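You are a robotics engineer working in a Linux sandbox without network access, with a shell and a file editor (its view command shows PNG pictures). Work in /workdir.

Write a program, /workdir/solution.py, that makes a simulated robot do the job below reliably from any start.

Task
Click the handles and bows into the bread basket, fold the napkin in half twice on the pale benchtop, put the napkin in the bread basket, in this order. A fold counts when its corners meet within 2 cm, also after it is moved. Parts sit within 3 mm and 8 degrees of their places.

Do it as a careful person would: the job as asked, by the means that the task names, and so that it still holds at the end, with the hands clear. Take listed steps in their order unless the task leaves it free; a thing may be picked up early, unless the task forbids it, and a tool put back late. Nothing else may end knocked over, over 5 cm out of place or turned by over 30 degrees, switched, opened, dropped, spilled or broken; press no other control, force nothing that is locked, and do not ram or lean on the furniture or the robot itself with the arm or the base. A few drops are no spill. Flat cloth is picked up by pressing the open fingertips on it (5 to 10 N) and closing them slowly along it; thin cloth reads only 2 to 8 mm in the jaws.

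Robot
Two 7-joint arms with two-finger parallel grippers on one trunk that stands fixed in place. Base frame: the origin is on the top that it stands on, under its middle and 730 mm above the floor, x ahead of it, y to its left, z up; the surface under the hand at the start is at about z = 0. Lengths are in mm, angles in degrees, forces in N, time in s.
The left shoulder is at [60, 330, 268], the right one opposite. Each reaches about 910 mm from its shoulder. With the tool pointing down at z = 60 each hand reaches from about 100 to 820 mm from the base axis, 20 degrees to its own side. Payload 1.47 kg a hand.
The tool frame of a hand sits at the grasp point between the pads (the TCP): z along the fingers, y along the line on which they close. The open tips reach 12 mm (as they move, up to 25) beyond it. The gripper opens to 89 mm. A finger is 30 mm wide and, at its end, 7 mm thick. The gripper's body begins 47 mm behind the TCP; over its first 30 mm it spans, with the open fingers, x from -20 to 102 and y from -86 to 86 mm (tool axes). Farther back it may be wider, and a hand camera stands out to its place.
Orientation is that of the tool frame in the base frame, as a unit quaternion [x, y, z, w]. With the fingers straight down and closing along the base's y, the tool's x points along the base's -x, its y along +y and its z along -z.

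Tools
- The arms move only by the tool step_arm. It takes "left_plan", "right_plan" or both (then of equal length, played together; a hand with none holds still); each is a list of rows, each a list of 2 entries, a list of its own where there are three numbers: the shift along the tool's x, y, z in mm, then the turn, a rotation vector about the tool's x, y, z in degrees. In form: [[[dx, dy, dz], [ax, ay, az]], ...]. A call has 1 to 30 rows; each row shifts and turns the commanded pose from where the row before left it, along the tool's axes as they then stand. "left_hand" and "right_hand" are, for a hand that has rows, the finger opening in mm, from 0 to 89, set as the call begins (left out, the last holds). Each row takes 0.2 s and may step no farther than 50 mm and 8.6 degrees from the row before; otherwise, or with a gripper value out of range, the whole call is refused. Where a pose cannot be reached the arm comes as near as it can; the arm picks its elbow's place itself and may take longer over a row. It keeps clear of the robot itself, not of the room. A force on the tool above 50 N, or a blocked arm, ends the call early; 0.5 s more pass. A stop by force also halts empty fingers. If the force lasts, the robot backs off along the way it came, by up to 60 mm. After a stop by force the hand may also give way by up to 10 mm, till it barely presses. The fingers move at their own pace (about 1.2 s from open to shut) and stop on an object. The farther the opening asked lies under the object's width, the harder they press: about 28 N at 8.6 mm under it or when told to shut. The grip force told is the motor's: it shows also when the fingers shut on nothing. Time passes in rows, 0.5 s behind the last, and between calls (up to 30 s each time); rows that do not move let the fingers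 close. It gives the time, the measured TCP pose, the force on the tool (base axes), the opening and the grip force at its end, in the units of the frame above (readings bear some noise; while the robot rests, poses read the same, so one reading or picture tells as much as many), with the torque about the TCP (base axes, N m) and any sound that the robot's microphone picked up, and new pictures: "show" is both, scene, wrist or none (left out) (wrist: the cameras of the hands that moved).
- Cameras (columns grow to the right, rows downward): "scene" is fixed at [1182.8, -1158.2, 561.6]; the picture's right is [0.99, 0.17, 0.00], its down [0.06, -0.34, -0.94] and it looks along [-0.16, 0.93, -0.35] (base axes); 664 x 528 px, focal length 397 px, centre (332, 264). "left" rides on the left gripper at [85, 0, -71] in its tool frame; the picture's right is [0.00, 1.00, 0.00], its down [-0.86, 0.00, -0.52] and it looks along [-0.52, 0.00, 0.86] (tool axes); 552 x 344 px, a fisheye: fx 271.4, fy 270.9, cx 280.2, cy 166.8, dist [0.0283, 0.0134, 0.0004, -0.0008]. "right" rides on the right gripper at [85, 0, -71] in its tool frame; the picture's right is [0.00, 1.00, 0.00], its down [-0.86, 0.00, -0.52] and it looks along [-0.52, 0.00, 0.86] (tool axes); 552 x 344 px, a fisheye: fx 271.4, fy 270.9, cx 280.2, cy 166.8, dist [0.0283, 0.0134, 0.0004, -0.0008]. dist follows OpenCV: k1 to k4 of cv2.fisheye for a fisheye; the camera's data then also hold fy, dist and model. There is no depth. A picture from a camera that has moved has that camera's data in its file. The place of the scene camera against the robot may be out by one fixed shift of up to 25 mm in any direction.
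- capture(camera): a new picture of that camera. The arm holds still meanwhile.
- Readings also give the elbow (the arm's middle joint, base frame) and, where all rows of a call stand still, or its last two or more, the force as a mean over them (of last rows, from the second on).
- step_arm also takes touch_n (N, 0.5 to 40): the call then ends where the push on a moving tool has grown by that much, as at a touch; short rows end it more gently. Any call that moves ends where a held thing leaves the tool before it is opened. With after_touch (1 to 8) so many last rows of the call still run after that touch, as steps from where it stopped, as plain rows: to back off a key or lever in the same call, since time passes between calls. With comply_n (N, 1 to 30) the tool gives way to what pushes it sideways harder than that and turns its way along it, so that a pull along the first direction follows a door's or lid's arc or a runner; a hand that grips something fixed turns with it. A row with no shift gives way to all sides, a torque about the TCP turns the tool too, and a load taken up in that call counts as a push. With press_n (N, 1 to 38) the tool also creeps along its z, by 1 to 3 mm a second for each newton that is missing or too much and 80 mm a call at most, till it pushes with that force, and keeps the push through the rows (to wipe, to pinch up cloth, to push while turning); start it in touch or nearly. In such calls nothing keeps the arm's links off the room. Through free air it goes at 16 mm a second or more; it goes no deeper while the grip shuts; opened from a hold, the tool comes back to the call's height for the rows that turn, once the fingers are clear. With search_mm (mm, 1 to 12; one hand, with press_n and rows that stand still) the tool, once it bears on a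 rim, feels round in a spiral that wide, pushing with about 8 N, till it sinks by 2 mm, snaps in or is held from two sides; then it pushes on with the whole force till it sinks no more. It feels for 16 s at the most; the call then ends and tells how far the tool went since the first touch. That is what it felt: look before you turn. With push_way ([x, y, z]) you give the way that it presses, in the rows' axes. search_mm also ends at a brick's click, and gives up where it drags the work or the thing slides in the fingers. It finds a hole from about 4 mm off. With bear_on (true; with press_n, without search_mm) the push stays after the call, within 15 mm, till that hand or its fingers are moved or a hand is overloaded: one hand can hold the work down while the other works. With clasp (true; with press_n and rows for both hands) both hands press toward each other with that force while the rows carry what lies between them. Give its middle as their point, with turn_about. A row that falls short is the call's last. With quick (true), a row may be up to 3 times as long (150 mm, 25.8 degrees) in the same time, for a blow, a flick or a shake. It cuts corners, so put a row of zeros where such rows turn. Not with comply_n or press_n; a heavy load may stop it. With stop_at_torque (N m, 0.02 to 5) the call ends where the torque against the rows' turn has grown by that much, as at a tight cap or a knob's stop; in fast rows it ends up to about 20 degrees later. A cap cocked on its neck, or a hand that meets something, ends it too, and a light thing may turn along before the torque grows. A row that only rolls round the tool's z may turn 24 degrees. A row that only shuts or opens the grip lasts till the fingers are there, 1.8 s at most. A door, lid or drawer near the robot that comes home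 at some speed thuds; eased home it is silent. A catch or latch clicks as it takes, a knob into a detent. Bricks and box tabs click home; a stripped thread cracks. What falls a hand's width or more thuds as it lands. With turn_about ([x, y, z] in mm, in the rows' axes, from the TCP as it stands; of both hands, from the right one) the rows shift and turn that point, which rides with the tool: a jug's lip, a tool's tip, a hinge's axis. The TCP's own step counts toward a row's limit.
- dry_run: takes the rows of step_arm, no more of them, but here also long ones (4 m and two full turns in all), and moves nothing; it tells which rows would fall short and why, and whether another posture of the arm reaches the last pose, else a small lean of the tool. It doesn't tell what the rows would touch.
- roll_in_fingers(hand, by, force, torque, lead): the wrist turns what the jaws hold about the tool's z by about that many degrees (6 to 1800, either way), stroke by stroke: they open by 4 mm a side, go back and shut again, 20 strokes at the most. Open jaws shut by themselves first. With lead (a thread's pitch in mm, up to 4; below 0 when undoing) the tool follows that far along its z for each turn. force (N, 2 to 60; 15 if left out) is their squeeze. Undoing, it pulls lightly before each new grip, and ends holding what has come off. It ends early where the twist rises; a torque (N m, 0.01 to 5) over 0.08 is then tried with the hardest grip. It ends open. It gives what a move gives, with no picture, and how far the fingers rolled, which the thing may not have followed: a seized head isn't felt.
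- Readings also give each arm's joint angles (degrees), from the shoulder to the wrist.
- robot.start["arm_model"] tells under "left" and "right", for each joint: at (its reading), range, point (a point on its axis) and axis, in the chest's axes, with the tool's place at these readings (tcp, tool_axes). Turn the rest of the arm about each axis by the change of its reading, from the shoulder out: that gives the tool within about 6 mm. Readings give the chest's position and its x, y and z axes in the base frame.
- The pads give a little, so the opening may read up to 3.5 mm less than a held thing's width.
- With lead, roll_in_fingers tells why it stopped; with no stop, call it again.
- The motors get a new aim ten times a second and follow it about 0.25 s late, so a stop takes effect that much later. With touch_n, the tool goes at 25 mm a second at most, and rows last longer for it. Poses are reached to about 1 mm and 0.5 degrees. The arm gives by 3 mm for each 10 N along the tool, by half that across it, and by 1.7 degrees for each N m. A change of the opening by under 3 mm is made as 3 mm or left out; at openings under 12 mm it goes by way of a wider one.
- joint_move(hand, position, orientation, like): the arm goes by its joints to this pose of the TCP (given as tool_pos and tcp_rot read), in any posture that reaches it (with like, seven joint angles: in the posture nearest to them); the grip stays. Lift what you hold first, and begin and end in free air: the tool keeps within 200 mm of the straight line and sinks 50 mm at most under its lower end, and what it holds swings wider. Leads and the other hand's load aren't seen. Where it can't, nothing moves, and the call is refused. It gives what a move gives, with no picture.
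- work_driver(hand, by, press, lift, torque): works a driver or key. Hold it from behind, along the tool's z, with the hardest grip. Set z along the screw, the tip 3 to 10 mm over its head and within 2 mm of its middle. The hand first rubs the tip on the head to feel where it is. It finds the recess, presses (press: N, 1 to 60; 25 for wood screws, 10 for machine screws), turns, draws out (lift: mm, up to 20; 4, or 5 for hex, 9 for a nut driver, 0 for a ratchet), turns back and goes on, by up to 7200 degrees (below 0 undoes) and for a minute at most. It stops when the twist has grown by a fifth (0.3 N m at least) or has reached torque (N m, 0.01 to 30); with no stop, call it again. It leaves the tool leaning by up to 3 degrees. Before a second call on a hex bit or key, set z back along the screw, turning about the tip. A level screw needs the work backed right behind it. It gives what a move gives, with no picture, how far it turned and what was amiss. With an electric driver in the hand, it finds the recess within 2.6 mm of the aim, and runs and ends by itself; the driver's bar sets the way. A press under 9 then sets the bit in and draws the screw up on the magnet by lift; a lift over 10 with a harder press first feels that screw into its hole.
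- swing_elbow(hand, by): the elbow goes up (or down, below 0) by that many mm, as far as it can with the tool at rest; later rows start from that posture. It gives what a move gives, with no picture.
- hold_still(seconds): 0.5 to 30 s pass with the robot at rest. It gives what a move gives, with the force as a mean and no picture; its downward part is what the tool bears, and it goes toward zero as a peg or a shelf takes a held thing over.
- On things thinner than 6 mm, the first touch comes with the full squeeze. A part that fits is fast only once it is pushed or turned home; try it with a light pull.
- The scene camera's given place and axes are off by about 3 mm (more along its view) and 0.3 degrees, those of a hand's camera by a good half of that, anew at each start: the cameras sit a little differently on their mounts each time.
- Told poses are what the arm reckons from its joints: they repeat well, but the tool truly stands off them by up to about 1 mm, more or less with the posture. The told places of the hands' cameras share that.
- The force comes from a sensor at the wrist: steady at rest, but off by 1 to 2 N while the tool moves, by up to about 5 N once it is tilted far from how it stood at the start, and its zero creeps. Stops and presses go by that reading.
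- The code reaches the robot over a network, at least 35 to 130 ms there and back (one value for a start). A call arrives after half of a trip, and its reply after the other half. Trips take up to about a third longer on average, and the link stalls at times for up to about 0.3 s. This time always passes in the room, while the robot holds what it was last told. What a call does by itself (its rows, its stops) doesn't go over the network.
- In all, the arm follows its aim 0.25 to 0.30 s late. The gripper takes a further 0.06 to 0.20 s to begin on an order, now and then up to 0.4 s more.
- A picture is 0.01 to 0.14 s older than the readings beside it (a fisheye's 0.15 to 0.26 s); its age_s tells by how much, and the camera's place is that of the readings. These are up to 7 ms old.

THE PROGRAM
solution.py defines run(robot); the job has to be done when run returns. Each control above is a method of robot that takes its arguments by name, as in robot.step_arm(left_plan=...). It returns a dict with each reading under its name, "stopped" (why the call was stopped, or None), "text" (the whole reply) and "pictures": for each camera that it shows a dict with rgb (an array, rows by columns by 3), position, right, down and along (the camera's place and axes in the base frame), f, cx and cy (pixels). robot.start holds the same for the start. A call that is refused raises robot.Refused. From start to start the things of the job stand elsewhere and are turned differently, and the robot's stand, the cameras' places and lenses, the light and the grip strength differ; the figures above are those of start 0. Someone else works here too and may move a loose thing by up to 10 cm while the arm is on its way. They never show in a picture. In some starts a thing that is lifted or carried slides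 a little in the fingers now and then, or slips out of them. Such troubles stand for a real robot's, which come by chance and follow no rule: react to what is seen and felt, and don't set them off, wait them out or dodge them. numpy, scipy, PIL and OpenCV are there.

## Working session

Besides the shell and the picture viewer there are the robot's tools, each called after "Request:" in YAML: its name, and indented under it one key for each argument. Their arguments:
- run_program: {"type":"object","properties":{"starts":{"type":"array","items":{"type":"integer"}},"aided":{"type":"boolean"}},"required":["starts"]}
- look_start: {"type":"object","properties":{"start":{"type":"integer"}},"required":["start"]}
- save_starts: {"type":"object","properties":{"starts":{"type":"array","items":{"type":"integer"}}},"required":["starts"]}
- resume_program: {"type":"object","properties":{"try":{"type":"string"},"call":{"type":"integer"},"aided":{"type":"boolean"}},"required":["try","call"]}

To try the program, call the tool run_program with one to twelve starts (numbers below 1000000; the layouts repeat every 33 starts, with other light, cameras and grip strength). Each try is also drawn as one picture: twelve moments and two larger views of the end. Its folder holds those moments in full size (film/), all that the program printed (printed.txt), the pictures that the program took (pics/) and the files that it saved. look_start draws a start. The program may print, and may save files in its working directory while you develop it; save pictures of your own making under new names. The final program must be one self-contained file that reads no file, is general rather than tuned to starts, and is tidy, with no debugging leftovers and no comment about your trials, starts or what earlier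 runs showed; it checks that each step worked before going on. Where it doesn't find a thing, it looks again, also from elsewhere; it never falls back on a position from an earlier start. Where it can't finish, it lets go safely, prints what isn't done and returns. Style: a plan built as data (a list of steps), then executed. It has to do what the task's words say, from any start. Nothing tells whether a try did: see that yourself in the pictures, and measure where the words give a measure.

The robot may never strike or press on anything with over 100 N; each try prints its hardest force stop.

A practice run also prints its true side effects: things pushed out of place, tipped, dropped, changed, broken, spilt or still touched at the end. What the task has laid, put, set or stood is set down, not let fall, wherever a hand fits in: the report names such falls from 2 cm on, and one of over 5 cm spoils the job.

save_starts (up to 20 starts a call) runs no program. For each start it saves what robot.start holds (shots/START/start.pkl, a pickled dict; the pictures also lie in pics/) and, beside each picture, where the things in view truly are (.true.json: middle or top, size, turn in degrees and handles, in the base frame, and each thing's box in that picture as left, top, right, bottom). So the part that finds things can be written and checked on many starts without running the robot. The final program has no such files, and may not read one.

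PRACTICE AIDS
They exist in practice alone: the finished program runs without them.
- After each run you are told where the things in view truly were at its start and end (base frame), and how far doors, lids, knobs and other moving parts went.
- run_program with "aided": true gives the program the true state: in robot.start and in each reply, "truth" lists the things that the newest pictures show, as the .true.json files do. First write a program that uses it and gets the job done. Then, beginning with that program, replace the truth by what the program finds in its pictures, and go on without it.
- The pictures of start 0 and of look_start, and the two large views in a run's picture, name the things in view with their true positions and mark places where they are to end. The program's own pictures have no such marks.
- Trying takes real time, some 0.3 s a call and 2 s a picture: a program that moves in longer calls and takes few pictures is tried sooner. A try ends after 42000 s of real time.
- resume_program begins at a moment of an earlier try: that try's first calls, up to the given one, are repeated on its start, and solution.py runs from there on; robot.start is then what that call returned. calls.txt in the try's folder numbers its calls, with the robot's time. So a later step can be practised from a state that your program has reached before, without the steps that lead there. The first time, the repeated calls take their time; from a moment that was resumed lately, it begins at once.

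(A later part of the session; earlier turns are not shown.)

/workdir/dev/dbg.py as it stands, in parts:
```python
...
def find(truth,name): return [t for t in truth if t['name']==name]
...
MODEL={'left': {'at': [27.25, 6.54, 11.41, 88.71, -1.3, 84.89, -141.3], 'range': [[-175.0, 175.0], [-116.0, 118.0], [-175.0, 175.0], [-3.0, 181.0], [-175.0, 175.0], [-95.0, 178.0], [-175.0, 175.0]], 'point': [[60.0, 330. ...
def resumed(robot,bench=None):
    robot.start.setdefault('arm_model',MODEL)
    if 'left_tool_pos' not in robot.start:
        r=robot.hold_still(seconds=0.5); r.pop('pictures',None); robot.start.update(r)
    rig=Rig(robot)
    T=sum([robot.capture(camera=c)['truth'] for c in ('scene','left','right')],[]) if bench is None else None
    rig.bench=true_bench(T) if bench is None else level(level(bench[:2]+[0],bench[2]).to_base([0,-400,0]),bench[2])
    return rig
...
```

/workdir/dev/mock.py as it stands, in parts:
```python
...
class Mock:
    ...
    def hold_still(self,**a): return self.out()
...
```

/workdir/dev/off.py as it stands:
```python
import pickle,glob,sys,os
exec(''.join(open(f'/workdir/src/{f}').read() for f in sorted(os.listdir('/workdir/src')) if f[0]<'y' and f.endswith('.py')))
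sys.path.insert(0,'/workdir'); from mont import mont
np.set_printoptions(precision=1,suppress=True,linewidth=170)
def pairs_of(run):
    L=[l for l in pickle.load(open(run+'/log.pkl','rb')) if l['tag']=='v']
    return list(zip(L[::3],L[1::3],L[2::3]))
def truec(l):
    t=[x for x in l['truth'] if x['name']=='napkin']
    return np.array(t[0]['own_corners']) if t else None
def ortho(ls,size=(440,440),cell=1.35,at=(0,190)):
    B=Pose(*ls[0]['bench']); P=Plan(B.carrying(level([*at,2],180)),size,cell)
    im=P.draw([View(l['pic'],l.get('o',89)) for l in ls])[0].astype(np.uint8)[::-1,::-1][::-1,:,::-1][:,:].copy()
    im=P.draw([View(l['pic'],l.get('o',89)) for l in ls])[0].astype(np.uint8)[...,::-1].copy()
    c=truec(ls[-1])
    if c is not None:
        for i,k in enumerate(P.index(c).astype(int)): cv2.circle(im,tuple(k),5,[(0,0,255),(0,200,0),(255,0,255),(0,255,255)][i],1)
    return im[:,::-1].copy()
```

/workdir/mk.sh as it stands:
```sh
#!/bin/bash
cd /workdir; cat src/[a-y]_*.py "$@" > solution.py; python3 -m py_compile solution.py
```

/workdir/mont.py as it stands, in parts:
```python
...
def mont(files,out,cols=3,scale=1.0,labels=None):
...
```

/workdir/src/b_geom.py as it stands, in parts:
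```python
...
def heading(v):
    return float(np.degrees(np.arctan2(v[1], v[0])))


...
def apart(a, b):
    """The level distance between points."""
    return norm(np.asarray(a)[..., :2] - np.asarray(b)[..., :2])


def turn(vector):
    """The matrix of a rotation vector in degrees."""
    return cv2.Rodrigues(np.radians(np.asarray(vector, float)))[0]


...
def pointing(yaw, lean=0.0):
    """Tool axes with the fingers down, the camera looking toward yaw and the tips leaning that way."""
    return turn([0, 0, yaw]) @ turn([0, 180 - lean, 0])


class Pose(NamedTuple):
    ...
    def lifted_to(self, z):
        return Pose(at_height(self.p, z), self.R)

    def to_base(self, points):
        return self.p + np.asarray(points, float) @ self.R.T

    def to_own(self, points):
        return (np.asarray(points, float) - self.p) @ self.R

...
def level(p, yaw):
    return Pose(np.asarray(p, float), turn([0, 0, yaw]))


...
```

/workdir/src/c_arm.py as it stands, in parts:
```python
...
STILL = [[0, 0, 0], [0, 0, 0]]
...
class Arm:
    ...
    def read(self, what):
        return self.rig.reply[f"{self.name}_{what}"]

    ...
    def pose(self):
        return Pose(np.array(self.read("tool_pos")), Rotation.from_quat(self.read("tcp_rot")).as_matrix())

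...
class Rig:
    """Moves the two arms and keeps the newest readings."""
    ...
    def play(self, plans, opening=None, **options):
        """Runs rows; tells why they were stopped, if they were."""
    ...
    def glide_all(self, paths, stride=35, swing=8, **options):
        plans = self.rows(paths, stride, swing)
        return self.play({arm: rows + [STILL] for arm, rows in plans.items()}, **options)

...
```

```bash
cd /workdir && cat >> dev/dbg.py <<'EOF'
def cs(rig,tag,cam='left'):
    for c in (cam,'scene'):
        r=rig.robot.capture(camera=c); t=find(r['truth'],'napkin')
        if t: break
    c=rig.bench.to_own(np.array(t[0]['own_corners']))
    print(f'  {tag:8s}',str(c.round().astype(int).tolist()).replace(' ',''),'tips',[str(rig.bench.to_own(a.pose.to_base([0,0,25])).round().astype(int).tolist()).replace(' ','')+f'o{a.opening}' for a in rig.arms if not a.parked])
    return c
EOF
cat > dev/h1.py <<'EOF'
@guarded
def run(robot):
    rig=resumed(robot,[276,-247,135]); L,R=rig.arms; B=rig.bench; by=heading(B.R[:,0]); s={L:1,R:-1}; half=139
    def at(v,z,lean=0):
        out={}
        for a in (L,R):
            Rm=turn(lean*B.R[:,0])@pointing(by+90+90*s[a]); out[a]=Pose(B.to_base([s[a]*half,v,z])-25*Rm[:,2],Rm)
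        return out
    def go(*st,stride=22,**k): rig.glide_all({a:[at(*x)[a] for x in st] for a in (L,R)},stride=stride,**k)
    for name in ('vertical','lean','back','lean'):
        go((-25,330,-10),(-25,240),(90,200),(265,85),(145,75)); c=cs(rig,name)
        v0=np.sort(c[:,1])[:2].mean()
        if name=='vertical': go((v0+50,60),(v0+28,6),stride=14)
        if name=='lean': go((v0+50,45,-35),(v0+28,8,-35),(v0+28,5,0),stride=14)
        if name=='back': go((v0+50,60),(v0+18,25),(v0+18,12),(v0+28,5),stride=14)
        cs(rig,'down')
        if name=='lean' and 'done' in dir(): break
        if name=='lean': done=1
        go((v0+60,100),(100,200),(60,330,-10),stride=26)
    rig.play({a:[STILL]*4 for a in (L,R)},press_n=3); cs(rig,'pressed')
    rig.play({a:[STILL]*2 for a in (L,R)},opening=36,press_n=3); cs(rig,'opened')
    rig.glide_all({a:[a.pose.lifted_to(150)] for a in (L,R)},stride=15); cs(rig,'up')
EOF
./mk.sh dev/dbg.py dev/h1.py
```

```text
(no output)
```

Request:
resume_program:
  try: "024_start2"
  call: 46
  aided: true

```text
start 2: the program ran to its end; ended at 158 s after 28 calls; force stops 0; side effects: none; picture: runs/038_start2/film.png
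truly, at the start (base frame, mm): rope handle middle [731.0, -373.0, 44.0], turned 126.0 degrees; rope handle middle [701.0, -332.0, 44.0], turned 126.0 degrees; twine bow middle [543.0, -222.0, 19.0], turned 71.0 degrees; twine bow middle [664.0, -223.0, 25.0], turned 126.0 degrees; twine bow middle [607.0, -160.0, 11.0], turned -169.0 degrees; napkin middle [341.0, -247.0, 12.0], its own corners [[486.0, -210.0, 1.0], [415.0, -236.0, 1.0], [180.0, -270.0, 1.0], [381.0, -323.0, 1.0]], 30% lying open; pale benchtop top [276.0, -247.0, 0.0], turned 135.0 degrees; bread basket top [187.0, 103.0, 5.0], turned 135.0 degrees; bread basket middle [187.0, 103.0, 23.0], turned 135.0 degrees; handle board middle [666.0, -284.0, 11.0], turned 126.0 degrees
truly, at the end (base frame, mm): rope handle middle [731.0, -373.0, 44.0], turned 126.0 degrees; rope handle middle [701.0, -332.0, 44.0], turned 126.0 degrees; twine bow middle [543.0, -222.0, 19.0], turned 71.0 degrees; twine bow middle [664.0, -223.0, 25.0], turned 126.0 degrees; twine bow middle [608.0, -160.0, 11.0], turned -167.0 degrees; napkin middle [485.0, -28.0, 4.0], its own corners [[423.0, 135.0, 1.0], [434.0, 131.0, 5.0], [649.0, -93.0, 1.0], [644.0, -77.0, 1.0]], 48% lying open; pale benchtop top [276.0, -247.0, 0.0], turned 135.0 degrees; bread basket top [187.0, 103.0, 5.0], turned 135.0 degrees; handle board middle [666.0, -284.0, 11.0], turned 126.0 degrees; bread basket middle [187.0, 103.0, 23.0], turned 135.0 degrees
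  vertical [[159,23,3],[156,135,63],[-156,138,64],[-141,22,2]] tips ['[138,143,74]o1.9', '[-140,145,76]o1.9']
  down     [[160,17,1],[157,38,2],[-156,39,1],[-141,19,2]] tips ['[139,51,6]o1.9', '[-139,51,5]o1.9']
  lean     [[164,27,1],[156,138,64],[-156,138,63],[-141,23,2]] tips ['[138,146,75]o1.9', '[-140,146,75]o1.9']
  down     [[164,24,1],[156,39,4],[-154,41,1],[-141,22,2]] tips ['[138,52,6]o1.9', '[-138,53,4]o1.9']
  back     [[163,24,1],[157,136,64],[-155,138,64],[-142,23,2]] tips ['[139,144,74]o1.9', '[-139,146,75]o1.9']
  down     [[163,25,1],[156,37,5],[-156,39,1],[-144,25,2]] tips ['[139,51,5]o1.9', '[-139,51,5]o1.9']
  lean     [[165,25,1],[156,138,64],[-156,137,63],[-140,22,2]] tips ['[139,147,74]o1.9', '[-139,145,74]o1.9']
  down     [[166,25,1],[156,39,4],[-156,40,1],[-141,20,2]] tips ['[139,51,6]o1.9', '[-140,52,6]o1.9']
  pressed  [[166,25,1],[156,38,2],[-156,39,1],[-141,20,1]] tips ['[138,51,1]o1.9', '[-140,51,2]o1.9']
  opened   [[167,25,1],[156,25,4],[-156,27,1],[-141,19,0]] tips ['[138,51,1]o35.9', '[-140,51,2]o35.5']
  up       [[166,26,1],[156,21,5],[-155,27,1],[-140,20,1]] tips ['[138,51,125]o35.9', '[-140,51,124]o35.9']
```

```bash
cd /workdir && grep -l "lower" runs/03*/log.txt; for f in $(grep -l "lower" runs/03*/log.txt); do echo $f; grep -B4 -A4 "lower" $f | cut -c1-170 | head -12; done
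```

```text
runs/035_start17/log.txt
runs/035_start20/log.txt
runs/035_start4/log.txt
runs/035_start17/log.txt
done: spread the napkin
   pair c0:31 c3:29 4.7
   take [('l', 'c0:31', [138.0, 114.0]), ('r', 'c3:29', [-111.0, 140.0])] [2.1, 2.1]
   span 280
   lower (array([155.,  54.]), 'c1:6', 0.96) [[154, 151, 62], [153, 60, 1], [-150, 31, 1], [-147, 123, 66]]
   lower (array([-150.,   31.]), 'c2:0', 0.97) [[154, 151, 62], [153, 60, 1], [-150, 31, 1], [-147, 123, 66]]
  NAP t510 [[152, 99, 1], [149, 61, 3], [-152, 25, 1], [-135, 25, 5]] d [38, 313, 296, 303, 286, 17] area 0.50 rect [321. 148.]
setback (fold the napkin in half): the napkin measures [321. 148.] and is not folded square
  NAP t517 [[152, 99, 1], [149, 61, 3], [-152, 25, 1], [-135, 25, 5]] d [38, 313, 296, 303, 286, 17] area 0.50 rect [320. 149.]
   seen [('c0:109', 0.918), ('c1:3', 0.926), ('c2:2', 0.924)]
runs/035_start20/log.txt
done: spread the napkin
   pair c2:36 c1:30 3.7
   take [('l', 'c2:36', [136.0, 74.0]), ('r', 'c1:30', [-137.0, 82.0])] [1.9, 1.9]
   span 281
   lower (array([147.,  45.]), 'c3:1', 0.98) [[-157, 53, 1], [-153, 152, 61], [159, 142, 64], [146, 44, 1]]
   lower (array([-158.,   52.]), 'c0:1', 0.97) [[-157, 53, 1], [-153, 152, 61], [159, 142, 64], [146, 44, 1]]
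   !! step_arm 137.5 stopped in row 1 (right hand): the force on the tool passed its limit at 50 N (the readings are from after the stop); the commanded pose is now the m
setback (fold the napkin in half): the napkin is not in view
   !! joint_move 163.8 stopped (left hand): the force on the tool passed its limit at 70 N (the readings are from after the stop) (hand on the other arm); the commanded p
  NAP t192 [[-150, 207, 1], [55, 144, 1], [-178, 277, 3], [-316, 282, 1]] d [214, 75, 182, 268, 396, 138] area 0.48 rect [385. 159.]
runs/035_start4/log.txt
done: spread the napkin
   pair c2:30 c3:26 3.2
   take [('l', 'c2:30', [113.0, 52.0]), ('r', 'c3:26', [-164.0, 76.0])] [2.0, 2.0]
   span 280
   lower (array([140.,  30.]), 'c1:5', 0.96) [[-164, 55, 1], [142, 34, 13], [156, 139, 62], [-154, 150, 62]]
   lower (array([-163.,   54.]), 'c0:1', 0.97) [[-164, 55, 1], [142, 34, 13], [156, 139, 62], [-154, 150, 62]]
  NAP t481 [[-164, 50, 1], [141, 24, 10], [143, 33, 1], [-161, 93, 2]] d [306, 307, 43, 13, 310, 310] area 0.53 rect [320. 157.]
done: fold the napkin in half
   take [('l', 'c3:156', [-6.0, 114.0])] [9.5]
  NAP t516 [[-97, 158, 1], [107, 105, 9], [27, 52, 1], [-46, 63, 1]] d [211, 163, 108, 96, 159, 74] area 0.30 rect [217. 162.]
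--
done: spread the napkin
```

```bash
cd /workdir && awk '$2>122 && $2<142' runs/035_start20/calls.txt; tail -5 runs/035_start20/log.txt | cut -c1-400; python3 - <<'EOF'
exec(open('/workdir/dev/off.py').read())
ims=[]
for r,t0,t1 in (('035_start20',125,136),('035_start17',490,506),('035_start4',460,476)):
    L=[l for l in pickle.load(open(f'/workdir/runs/{r}/log.pkl','rb')) if t0<l['t']<t1]
    print(r,[l['t'] for l in L], Pose(*L[0]['bench']).p, heading(L[0]['bench'][1][:,0]))
    ims+=[l['pic']['rgb'][90:300,130:430,::-1].copy() for l in L[:2]]
mont(ims,'/tmp/m.png',3,1.5,[str(i) for i in range(len(ims))])
EOF
```

```text
55 127.9 s step_arm
56 131.6 s step_arm
57 131.7 s capture
58 132.1 s capture
59 135.2 s step_arm
60 136.6 s step_arm
61 137.5 s step_arm
62 139.2 s step_arm
63 140.8 s step_arm
   pair c3:29 c2:40 4.1
   take [('l', 'c3:29', [-106.0, 346.0]), ('r', 'c2:25', [-129.0, 70.0])] [1.9, 1.9]
   span 278
setback (spread the napkin): the napkin would not open out
LEFT ['spread the napkin', 'fold the napkin in half', 'fold it in half again', 'lay it in the basket'] 708.1
035_start20 [131.6, 131.6] [520. -70.   0.] 90.0
035_start17 [497.7, 499.4, 502.1, 503.8] [520. 230.   0.] 90.0
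035_start4 [469.1, 470.9, 473.6, 475.3] [ 570. -120.    0.] 90.0
```

View /tmp/m.png

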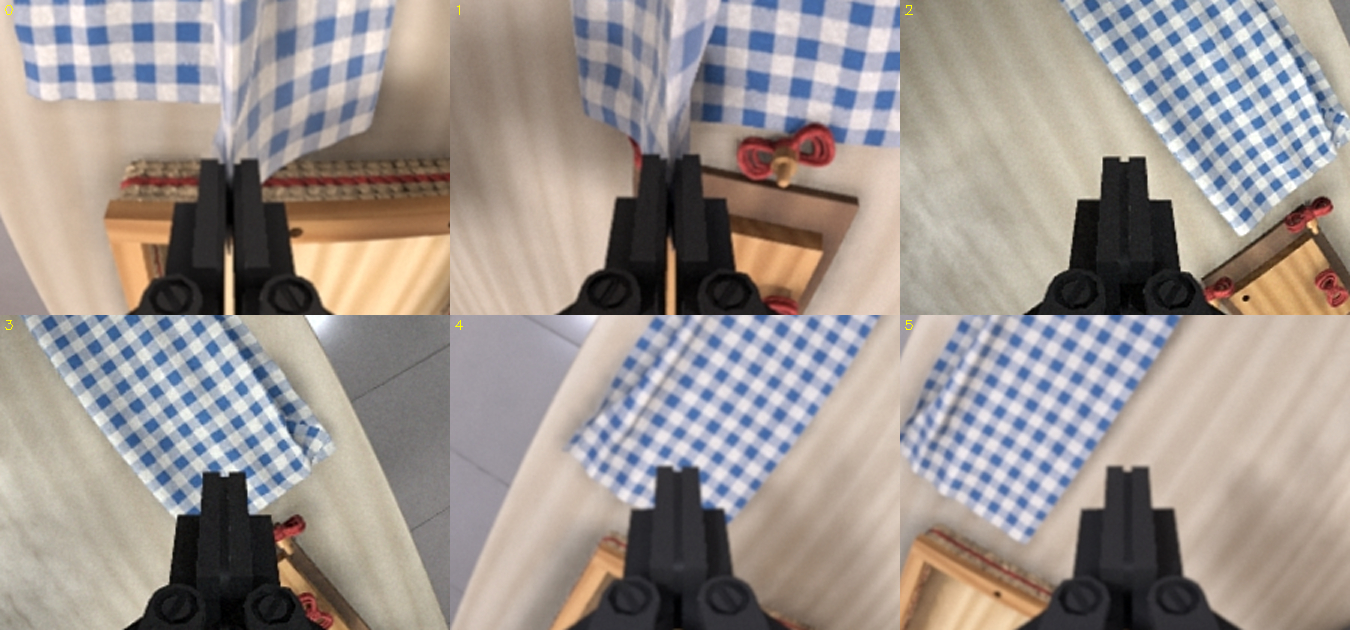

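```bash
cd /workdir && cat > dev/h1.py <<'EOF'
@guarded
def run(robot):
    robot.start.setdefault('arm_model',MODEL); r=robot.hold_still(seconds=0.5); r.pop('pictures',None); robot.start.update(r)
    rig=Rig(robot); rig.bench=level([520,-70,0],90); L,R=rig.arms; B=rig.bench; by=heading(B.R[:,0]); s={L:1,R:-1}; half=apart(L.pose.p,R.pose.p)/2
    def at(v,z,lean=0):
        out={}
        for a in (L,R):
            Rm=turn(lean*B.R[:,0])@pointing(by+90+90*s[a]); out[a]=Pose(B.to_base([22+s[a]*half,v,z])-25*Rm[:,2],Rm)
        return out
    def go(*st,stride=22,**k): rig.glide_all({a:[at(*x)[a] for x in st] for a in (L,R)},stride=stride,**k)
    cs(rig,'start'); print([round(heading(-a.pose.R[:,0])-by) for a in (L,R)],[a.pose.R[:,2] for a in (L,R)])
    for name in ('lean','back','vertical','lean2'):
        go((100,200),(60,330,-10),(-25,330,-10),(-25,240),(90,200),(240,85),(120,75)); c=cs(rig,name)
        v0=np.sort(c[:,1])[:2].mean()
        if name=='vertical': go((v0+50,60),(v0+28,6),stride=14)
        if name[:4]=='lean': go((v0+50,45,-35),(v0+28,8,-35),(v0+28,5,0),stride=14)
        if name=='back': go((v0+50,60),(v0+14,25),(v0+14,14),(v0+28,5),stride=14)
        cs(rig,'down')
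    rig.play({a:[STILL]*4 for a in (L,R)},press_n=3)
    rig.play({a:[STILL]*2 for a in (L,R)},opening=36,press_n=3); cs(rig,'opened')
    rig.glide_all({a:[a.pose.lifted_to(150)] for a in (L,R)},stride=15); cs(rig,'up')
EOF
./mk.sh dev/dbg.py dev/h1.py
```

```text
(no output)
```

Request:
resume_program:
  try: "035_start20"
  call: 58
  aided: true

```text
start 20: the program ran to its end; ended at 157 s after 25 calls; force stops 3, the hardest at 80 N; side effects: bb cloth is still touched; picture: runs/039_start20/film.png
truly, at the start (base frame, mm): rope handle middle [370.0, -499.0, 44.0], turned 86.0 degrees; rope handle middle [374.0, -449.0, 44.0], turned 86.0 degrees; twine bow middle [415.0, -258.0, 16.0], turned -160.0 degrees; twine bow middle [417.0, -341.0, 25.0], turned 86.0 degrees; twine bow middle [346.0, -246.0, 10.0], turned -64.0 degrees; napkin middle [241.0, -78.0, 14.0], its own corners [[370.0, -173.0, 1.0], [303.0, -131.0, 1.0], [110.0, 34.0, 1.0], [184.0, -138.0, 1.0]], 29% lying open; pale benchtop top [120.0, -70.0, 0.0], turned 90.0 degrees; bread basket top [305.0, 240.0, 5.0], turned 90.0 degrees; bread basket middle [305.0, 240.0, 23.0], turned 90.0 degrees; handle board middle [378.0, -389.0, 11.0], turned 86.0 degrees
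truly, at the end (base frame, mm): rope handle middle [370.0, -499.0, 44.0], turned 86.0 degrees; rope handle middle [374.0, -449.0, 44.0], turned 86.0 degrees; twine bow middle [405.0, -240.0, 14.0], turned -157.0 degrees; twine bow middle [417.0, -341.0, 25.0], turned 86.0 degrees; twine bow middle [353.0, -248.0, 10.0], turned -100.0 degrees; napkin middle [440.0, -52.0, 6.0], its own corners [[462.0, -221.0, 1.0], [430.0, -215.0, 26.0], [470.0, 92.0, 12.0], [503.0, 81.0, 3.0]], 29% lying open; pale benchtop top [120.0, -70.0, 0.0], turned 90.0 degrees; bread basket top [305.0, 240.0, 5.0], turned 90.0 degrees; bread basket middle [305.0, 240.0, 23.0], turned 90.0 degrees; handle board middle [378.0, -389.0, 11.0], turned 86.0 degrees
  start    [[-158,51,1],[-151,149,58],[157,144,63],[148,50,1]] tips ['[139,145,76]o1.9', '[-138,154,75]o1.9']
[0, -180] [array([-0.,  0., -1.]), array([-0.3, -0. , -1. ])]
   !! step_arm 136.6 stopped in row 22 (left hand): the force on the tool passed its limit at 52 N (the readings are from after the stop); the commanded pose is now the me
  lean     [[-151,51,1],[-81,104,179],[124,119,183],[154,35,1]] tips ['[121,114,198]o1.9', '[-95,106,196]o1.9']
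  down     [[-150,51,1],[-82,100,126],[125,111,120],[154,35,1]] tips ['[123,106,135]o1.9', '[-97,104,142]o2.5']
  back     [[-150,51,1],[-77,98,58],[128,102,65],[155,34,1]] tips ['[127,97,80]o1.9', '[-91,103,74]o1.9']
  down     [[-150,51,1],[-75,98,58],[133,102,59],[155,34,1]] tips ['[132,96,75]o1.9', '[-88,103,75]o2.5']
   !! step_arm 145.2 stopped in row 2 (right hand): the force on the tool passed its limit at 53 N (the readings are from after the stop); the commanded pose is now the me
  vertical [[-150,51,1],[-70,97,60],[126,103,65],[154,34,1]] tips ['[126,99,81]o1.9', '[-83,103,76]o1.9']
  down     [[-150,51,1],[-68,97,60],[131,103,59],[154,34,1]] tips ['[130,98,75]o1.9', '[-82,102,77]o1.9']
   !! step_arm 149.3 stopped in row 8 (right hand): the force on the tool passed its limit at 80 N (the readings are from after the stop); the commanded pose is now the me
  lean2    [[-145,69,1],[-44,157,3],[147,201,4],[157,38,1]] tips ['[146,191,11]o1.9', '[-57,174,5]o1.9']
  down     [[-142,43,1],[-74,68,10],[128,95,2],[142,19,1]] tips ['[127,86,8]o1.9', '[-90,82,12]o1.9']
  opened   [[-151,56,1],[-142,86,28],[162,48,2],[152,17,5]] tips ['[157,81,6]o36.0', '[-113,78,3]o36.9']
  up       [[-151,58,1],[-145,90,26],[162,50,12],[151,17,3]] tips ['[156,82,17]o35.6', '[-113,79,7]o36.3']
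```

```bash
cd /workdir && sed -i 's/pointing(by+90+90\*s\[a\])/pointing(by+90-90*s[a])/' dev/h1.py && ./mk.sh dev/dbg.py dev/h1.py
```

```text
(no output)
```

Request:
resume_program:
  try: "035_start20"
  call: 58
  aided: true

```text
start 20: the program ran to its end; ended at 196 s after 27 calls; force stops 0; side effects: none; picture: runs/040_start20/film.png
truly, at the start (base frame, mm): rope handle middle [370.0, -499.0, 44.0], turned 86.0 degrees; rope handle middle [374.0, -449.0, 44.0], turned 86.0 degrees; twine bow middle [415.0, -258.0, 16.0], turned -160.0 degrees; twine bow middle [417.0, -341.0, 25.0], turned 86.0 degrees; twine bow middle [346.0, -246.0, 10.0], turned -64.0 degrees; napkin middle [241.0, -78.0, 14.0], its own corners [[370.0, -173.0, 1.0], [303.0, -131.0, 1.0], [110.0, 34.0, 1.0], [184.0, -138.0, 1.0]], 29% lying open; pale benchtop top [120.0, -70.0, 0.0], turned 90.0 degrees; bread basket top [305.0, 240.0, 5.0], turned 90.0 degrees; bread basket middle [305.0, 240.0, 23.0], turned 90.0 degrees; handle board middle [378.0, -389.0, 11.0], turned 86.0 degrees
truly, at the end (base frame, mm): rope handle middle [370.0, -499.0, 44.0], turned 86.0 degrees; rope handle middle [374.0, -449.0, 44.0], turned 86.0 degrees; twine bow middle [405.0, -240.0, 14.0], turned -157.0 degrees; twine bow middle [353.0, -248.0, 10.0], turned -100.0 degrees; napkin middle [436.0, -56.0, 3.0], its own corners [[506.0, -216.0, 1.0], [492.0, -190.0, 1.0], [504.0, 106.0, 2.0], [516.0, 94.0, 1.0]], 50% lying open; pale benchtop top [120.0, -70.0, 0.0], turned 90.0 degrees; bread basket top [305.0, 240.0, 5.0], turned 90.0 degrees; bread basket middle [305.0, 240.0, 23.0], turned 90.0 degrees; handle board middle [378.0, -389.0, 11.0], turned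 86.0 degrees
  start    [[-158,51,1],[-151,149,58],[157,144,63],[148,50,1]] tips ['[139,145,76]o1.9', '[-138,154,75]o1.9']
[0, -180] [array([-0.,  0., -1.]), array([-0.3, -0. , -1. ])]
  lean     [[-143,21,1],[-129,113,59],[179,114,62],[164,12,1]] tips ['[161,120,74]o1.9', '[-117,121,75]o1.9']
  down     [[-147,24,1],[-129,27,2],[179,33,1],[163,10,1]] tips ['[160,45,5]o1.9', '[-117,44,5]o1.9']
  back     [[-143,21,1],[-128,113,59],[179,115,62],[165,12,1]] tips ['[161,120,74]o1.9', '[-116,121,75]o1.9']
  down     [[-146,20,1],[-129,28,2],[178,33,1],[165,21,1]] tips ['[160,45,5]o1.9', '[-117,45,4]o1.9']
  vertical [[-144,22,1],[-128,112,59],[179,116,63],[165,12,1]] tips ['[160,121,74]o1.9', '[-117,120,74]o1.9']
  down     [[-149,32,1],[-119,46,1],[179,33,1],[164,12,1]] tips ['[161,45,6]o1.9', '[-116,46,6]o1.9']
  lean2    [[-143,22,1],[-127,123,63],[180,115,63],[166,12,1]] tips ['[162,120,75]o1.9', '[-116,120,75]o1.9']
  down     [[-147,21,1],[-119,44,1],[178,33,1],[166,13,1]] tips ['[160,46,5]o1.9', '[-117,45,5]o1.9']
  opened   [[-146,13,1],[-118,27,1],[178,18,1],[166,4,1]] tips ['[160,46,1]o36.0', '[-117,45,0]o36.0']
  up       [[-146,14,1],[-120,28,1],[176,16,2],[164,4,1]] tips ['[159,46,124]o36.0', '[-117,45,124]o36.0']
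```

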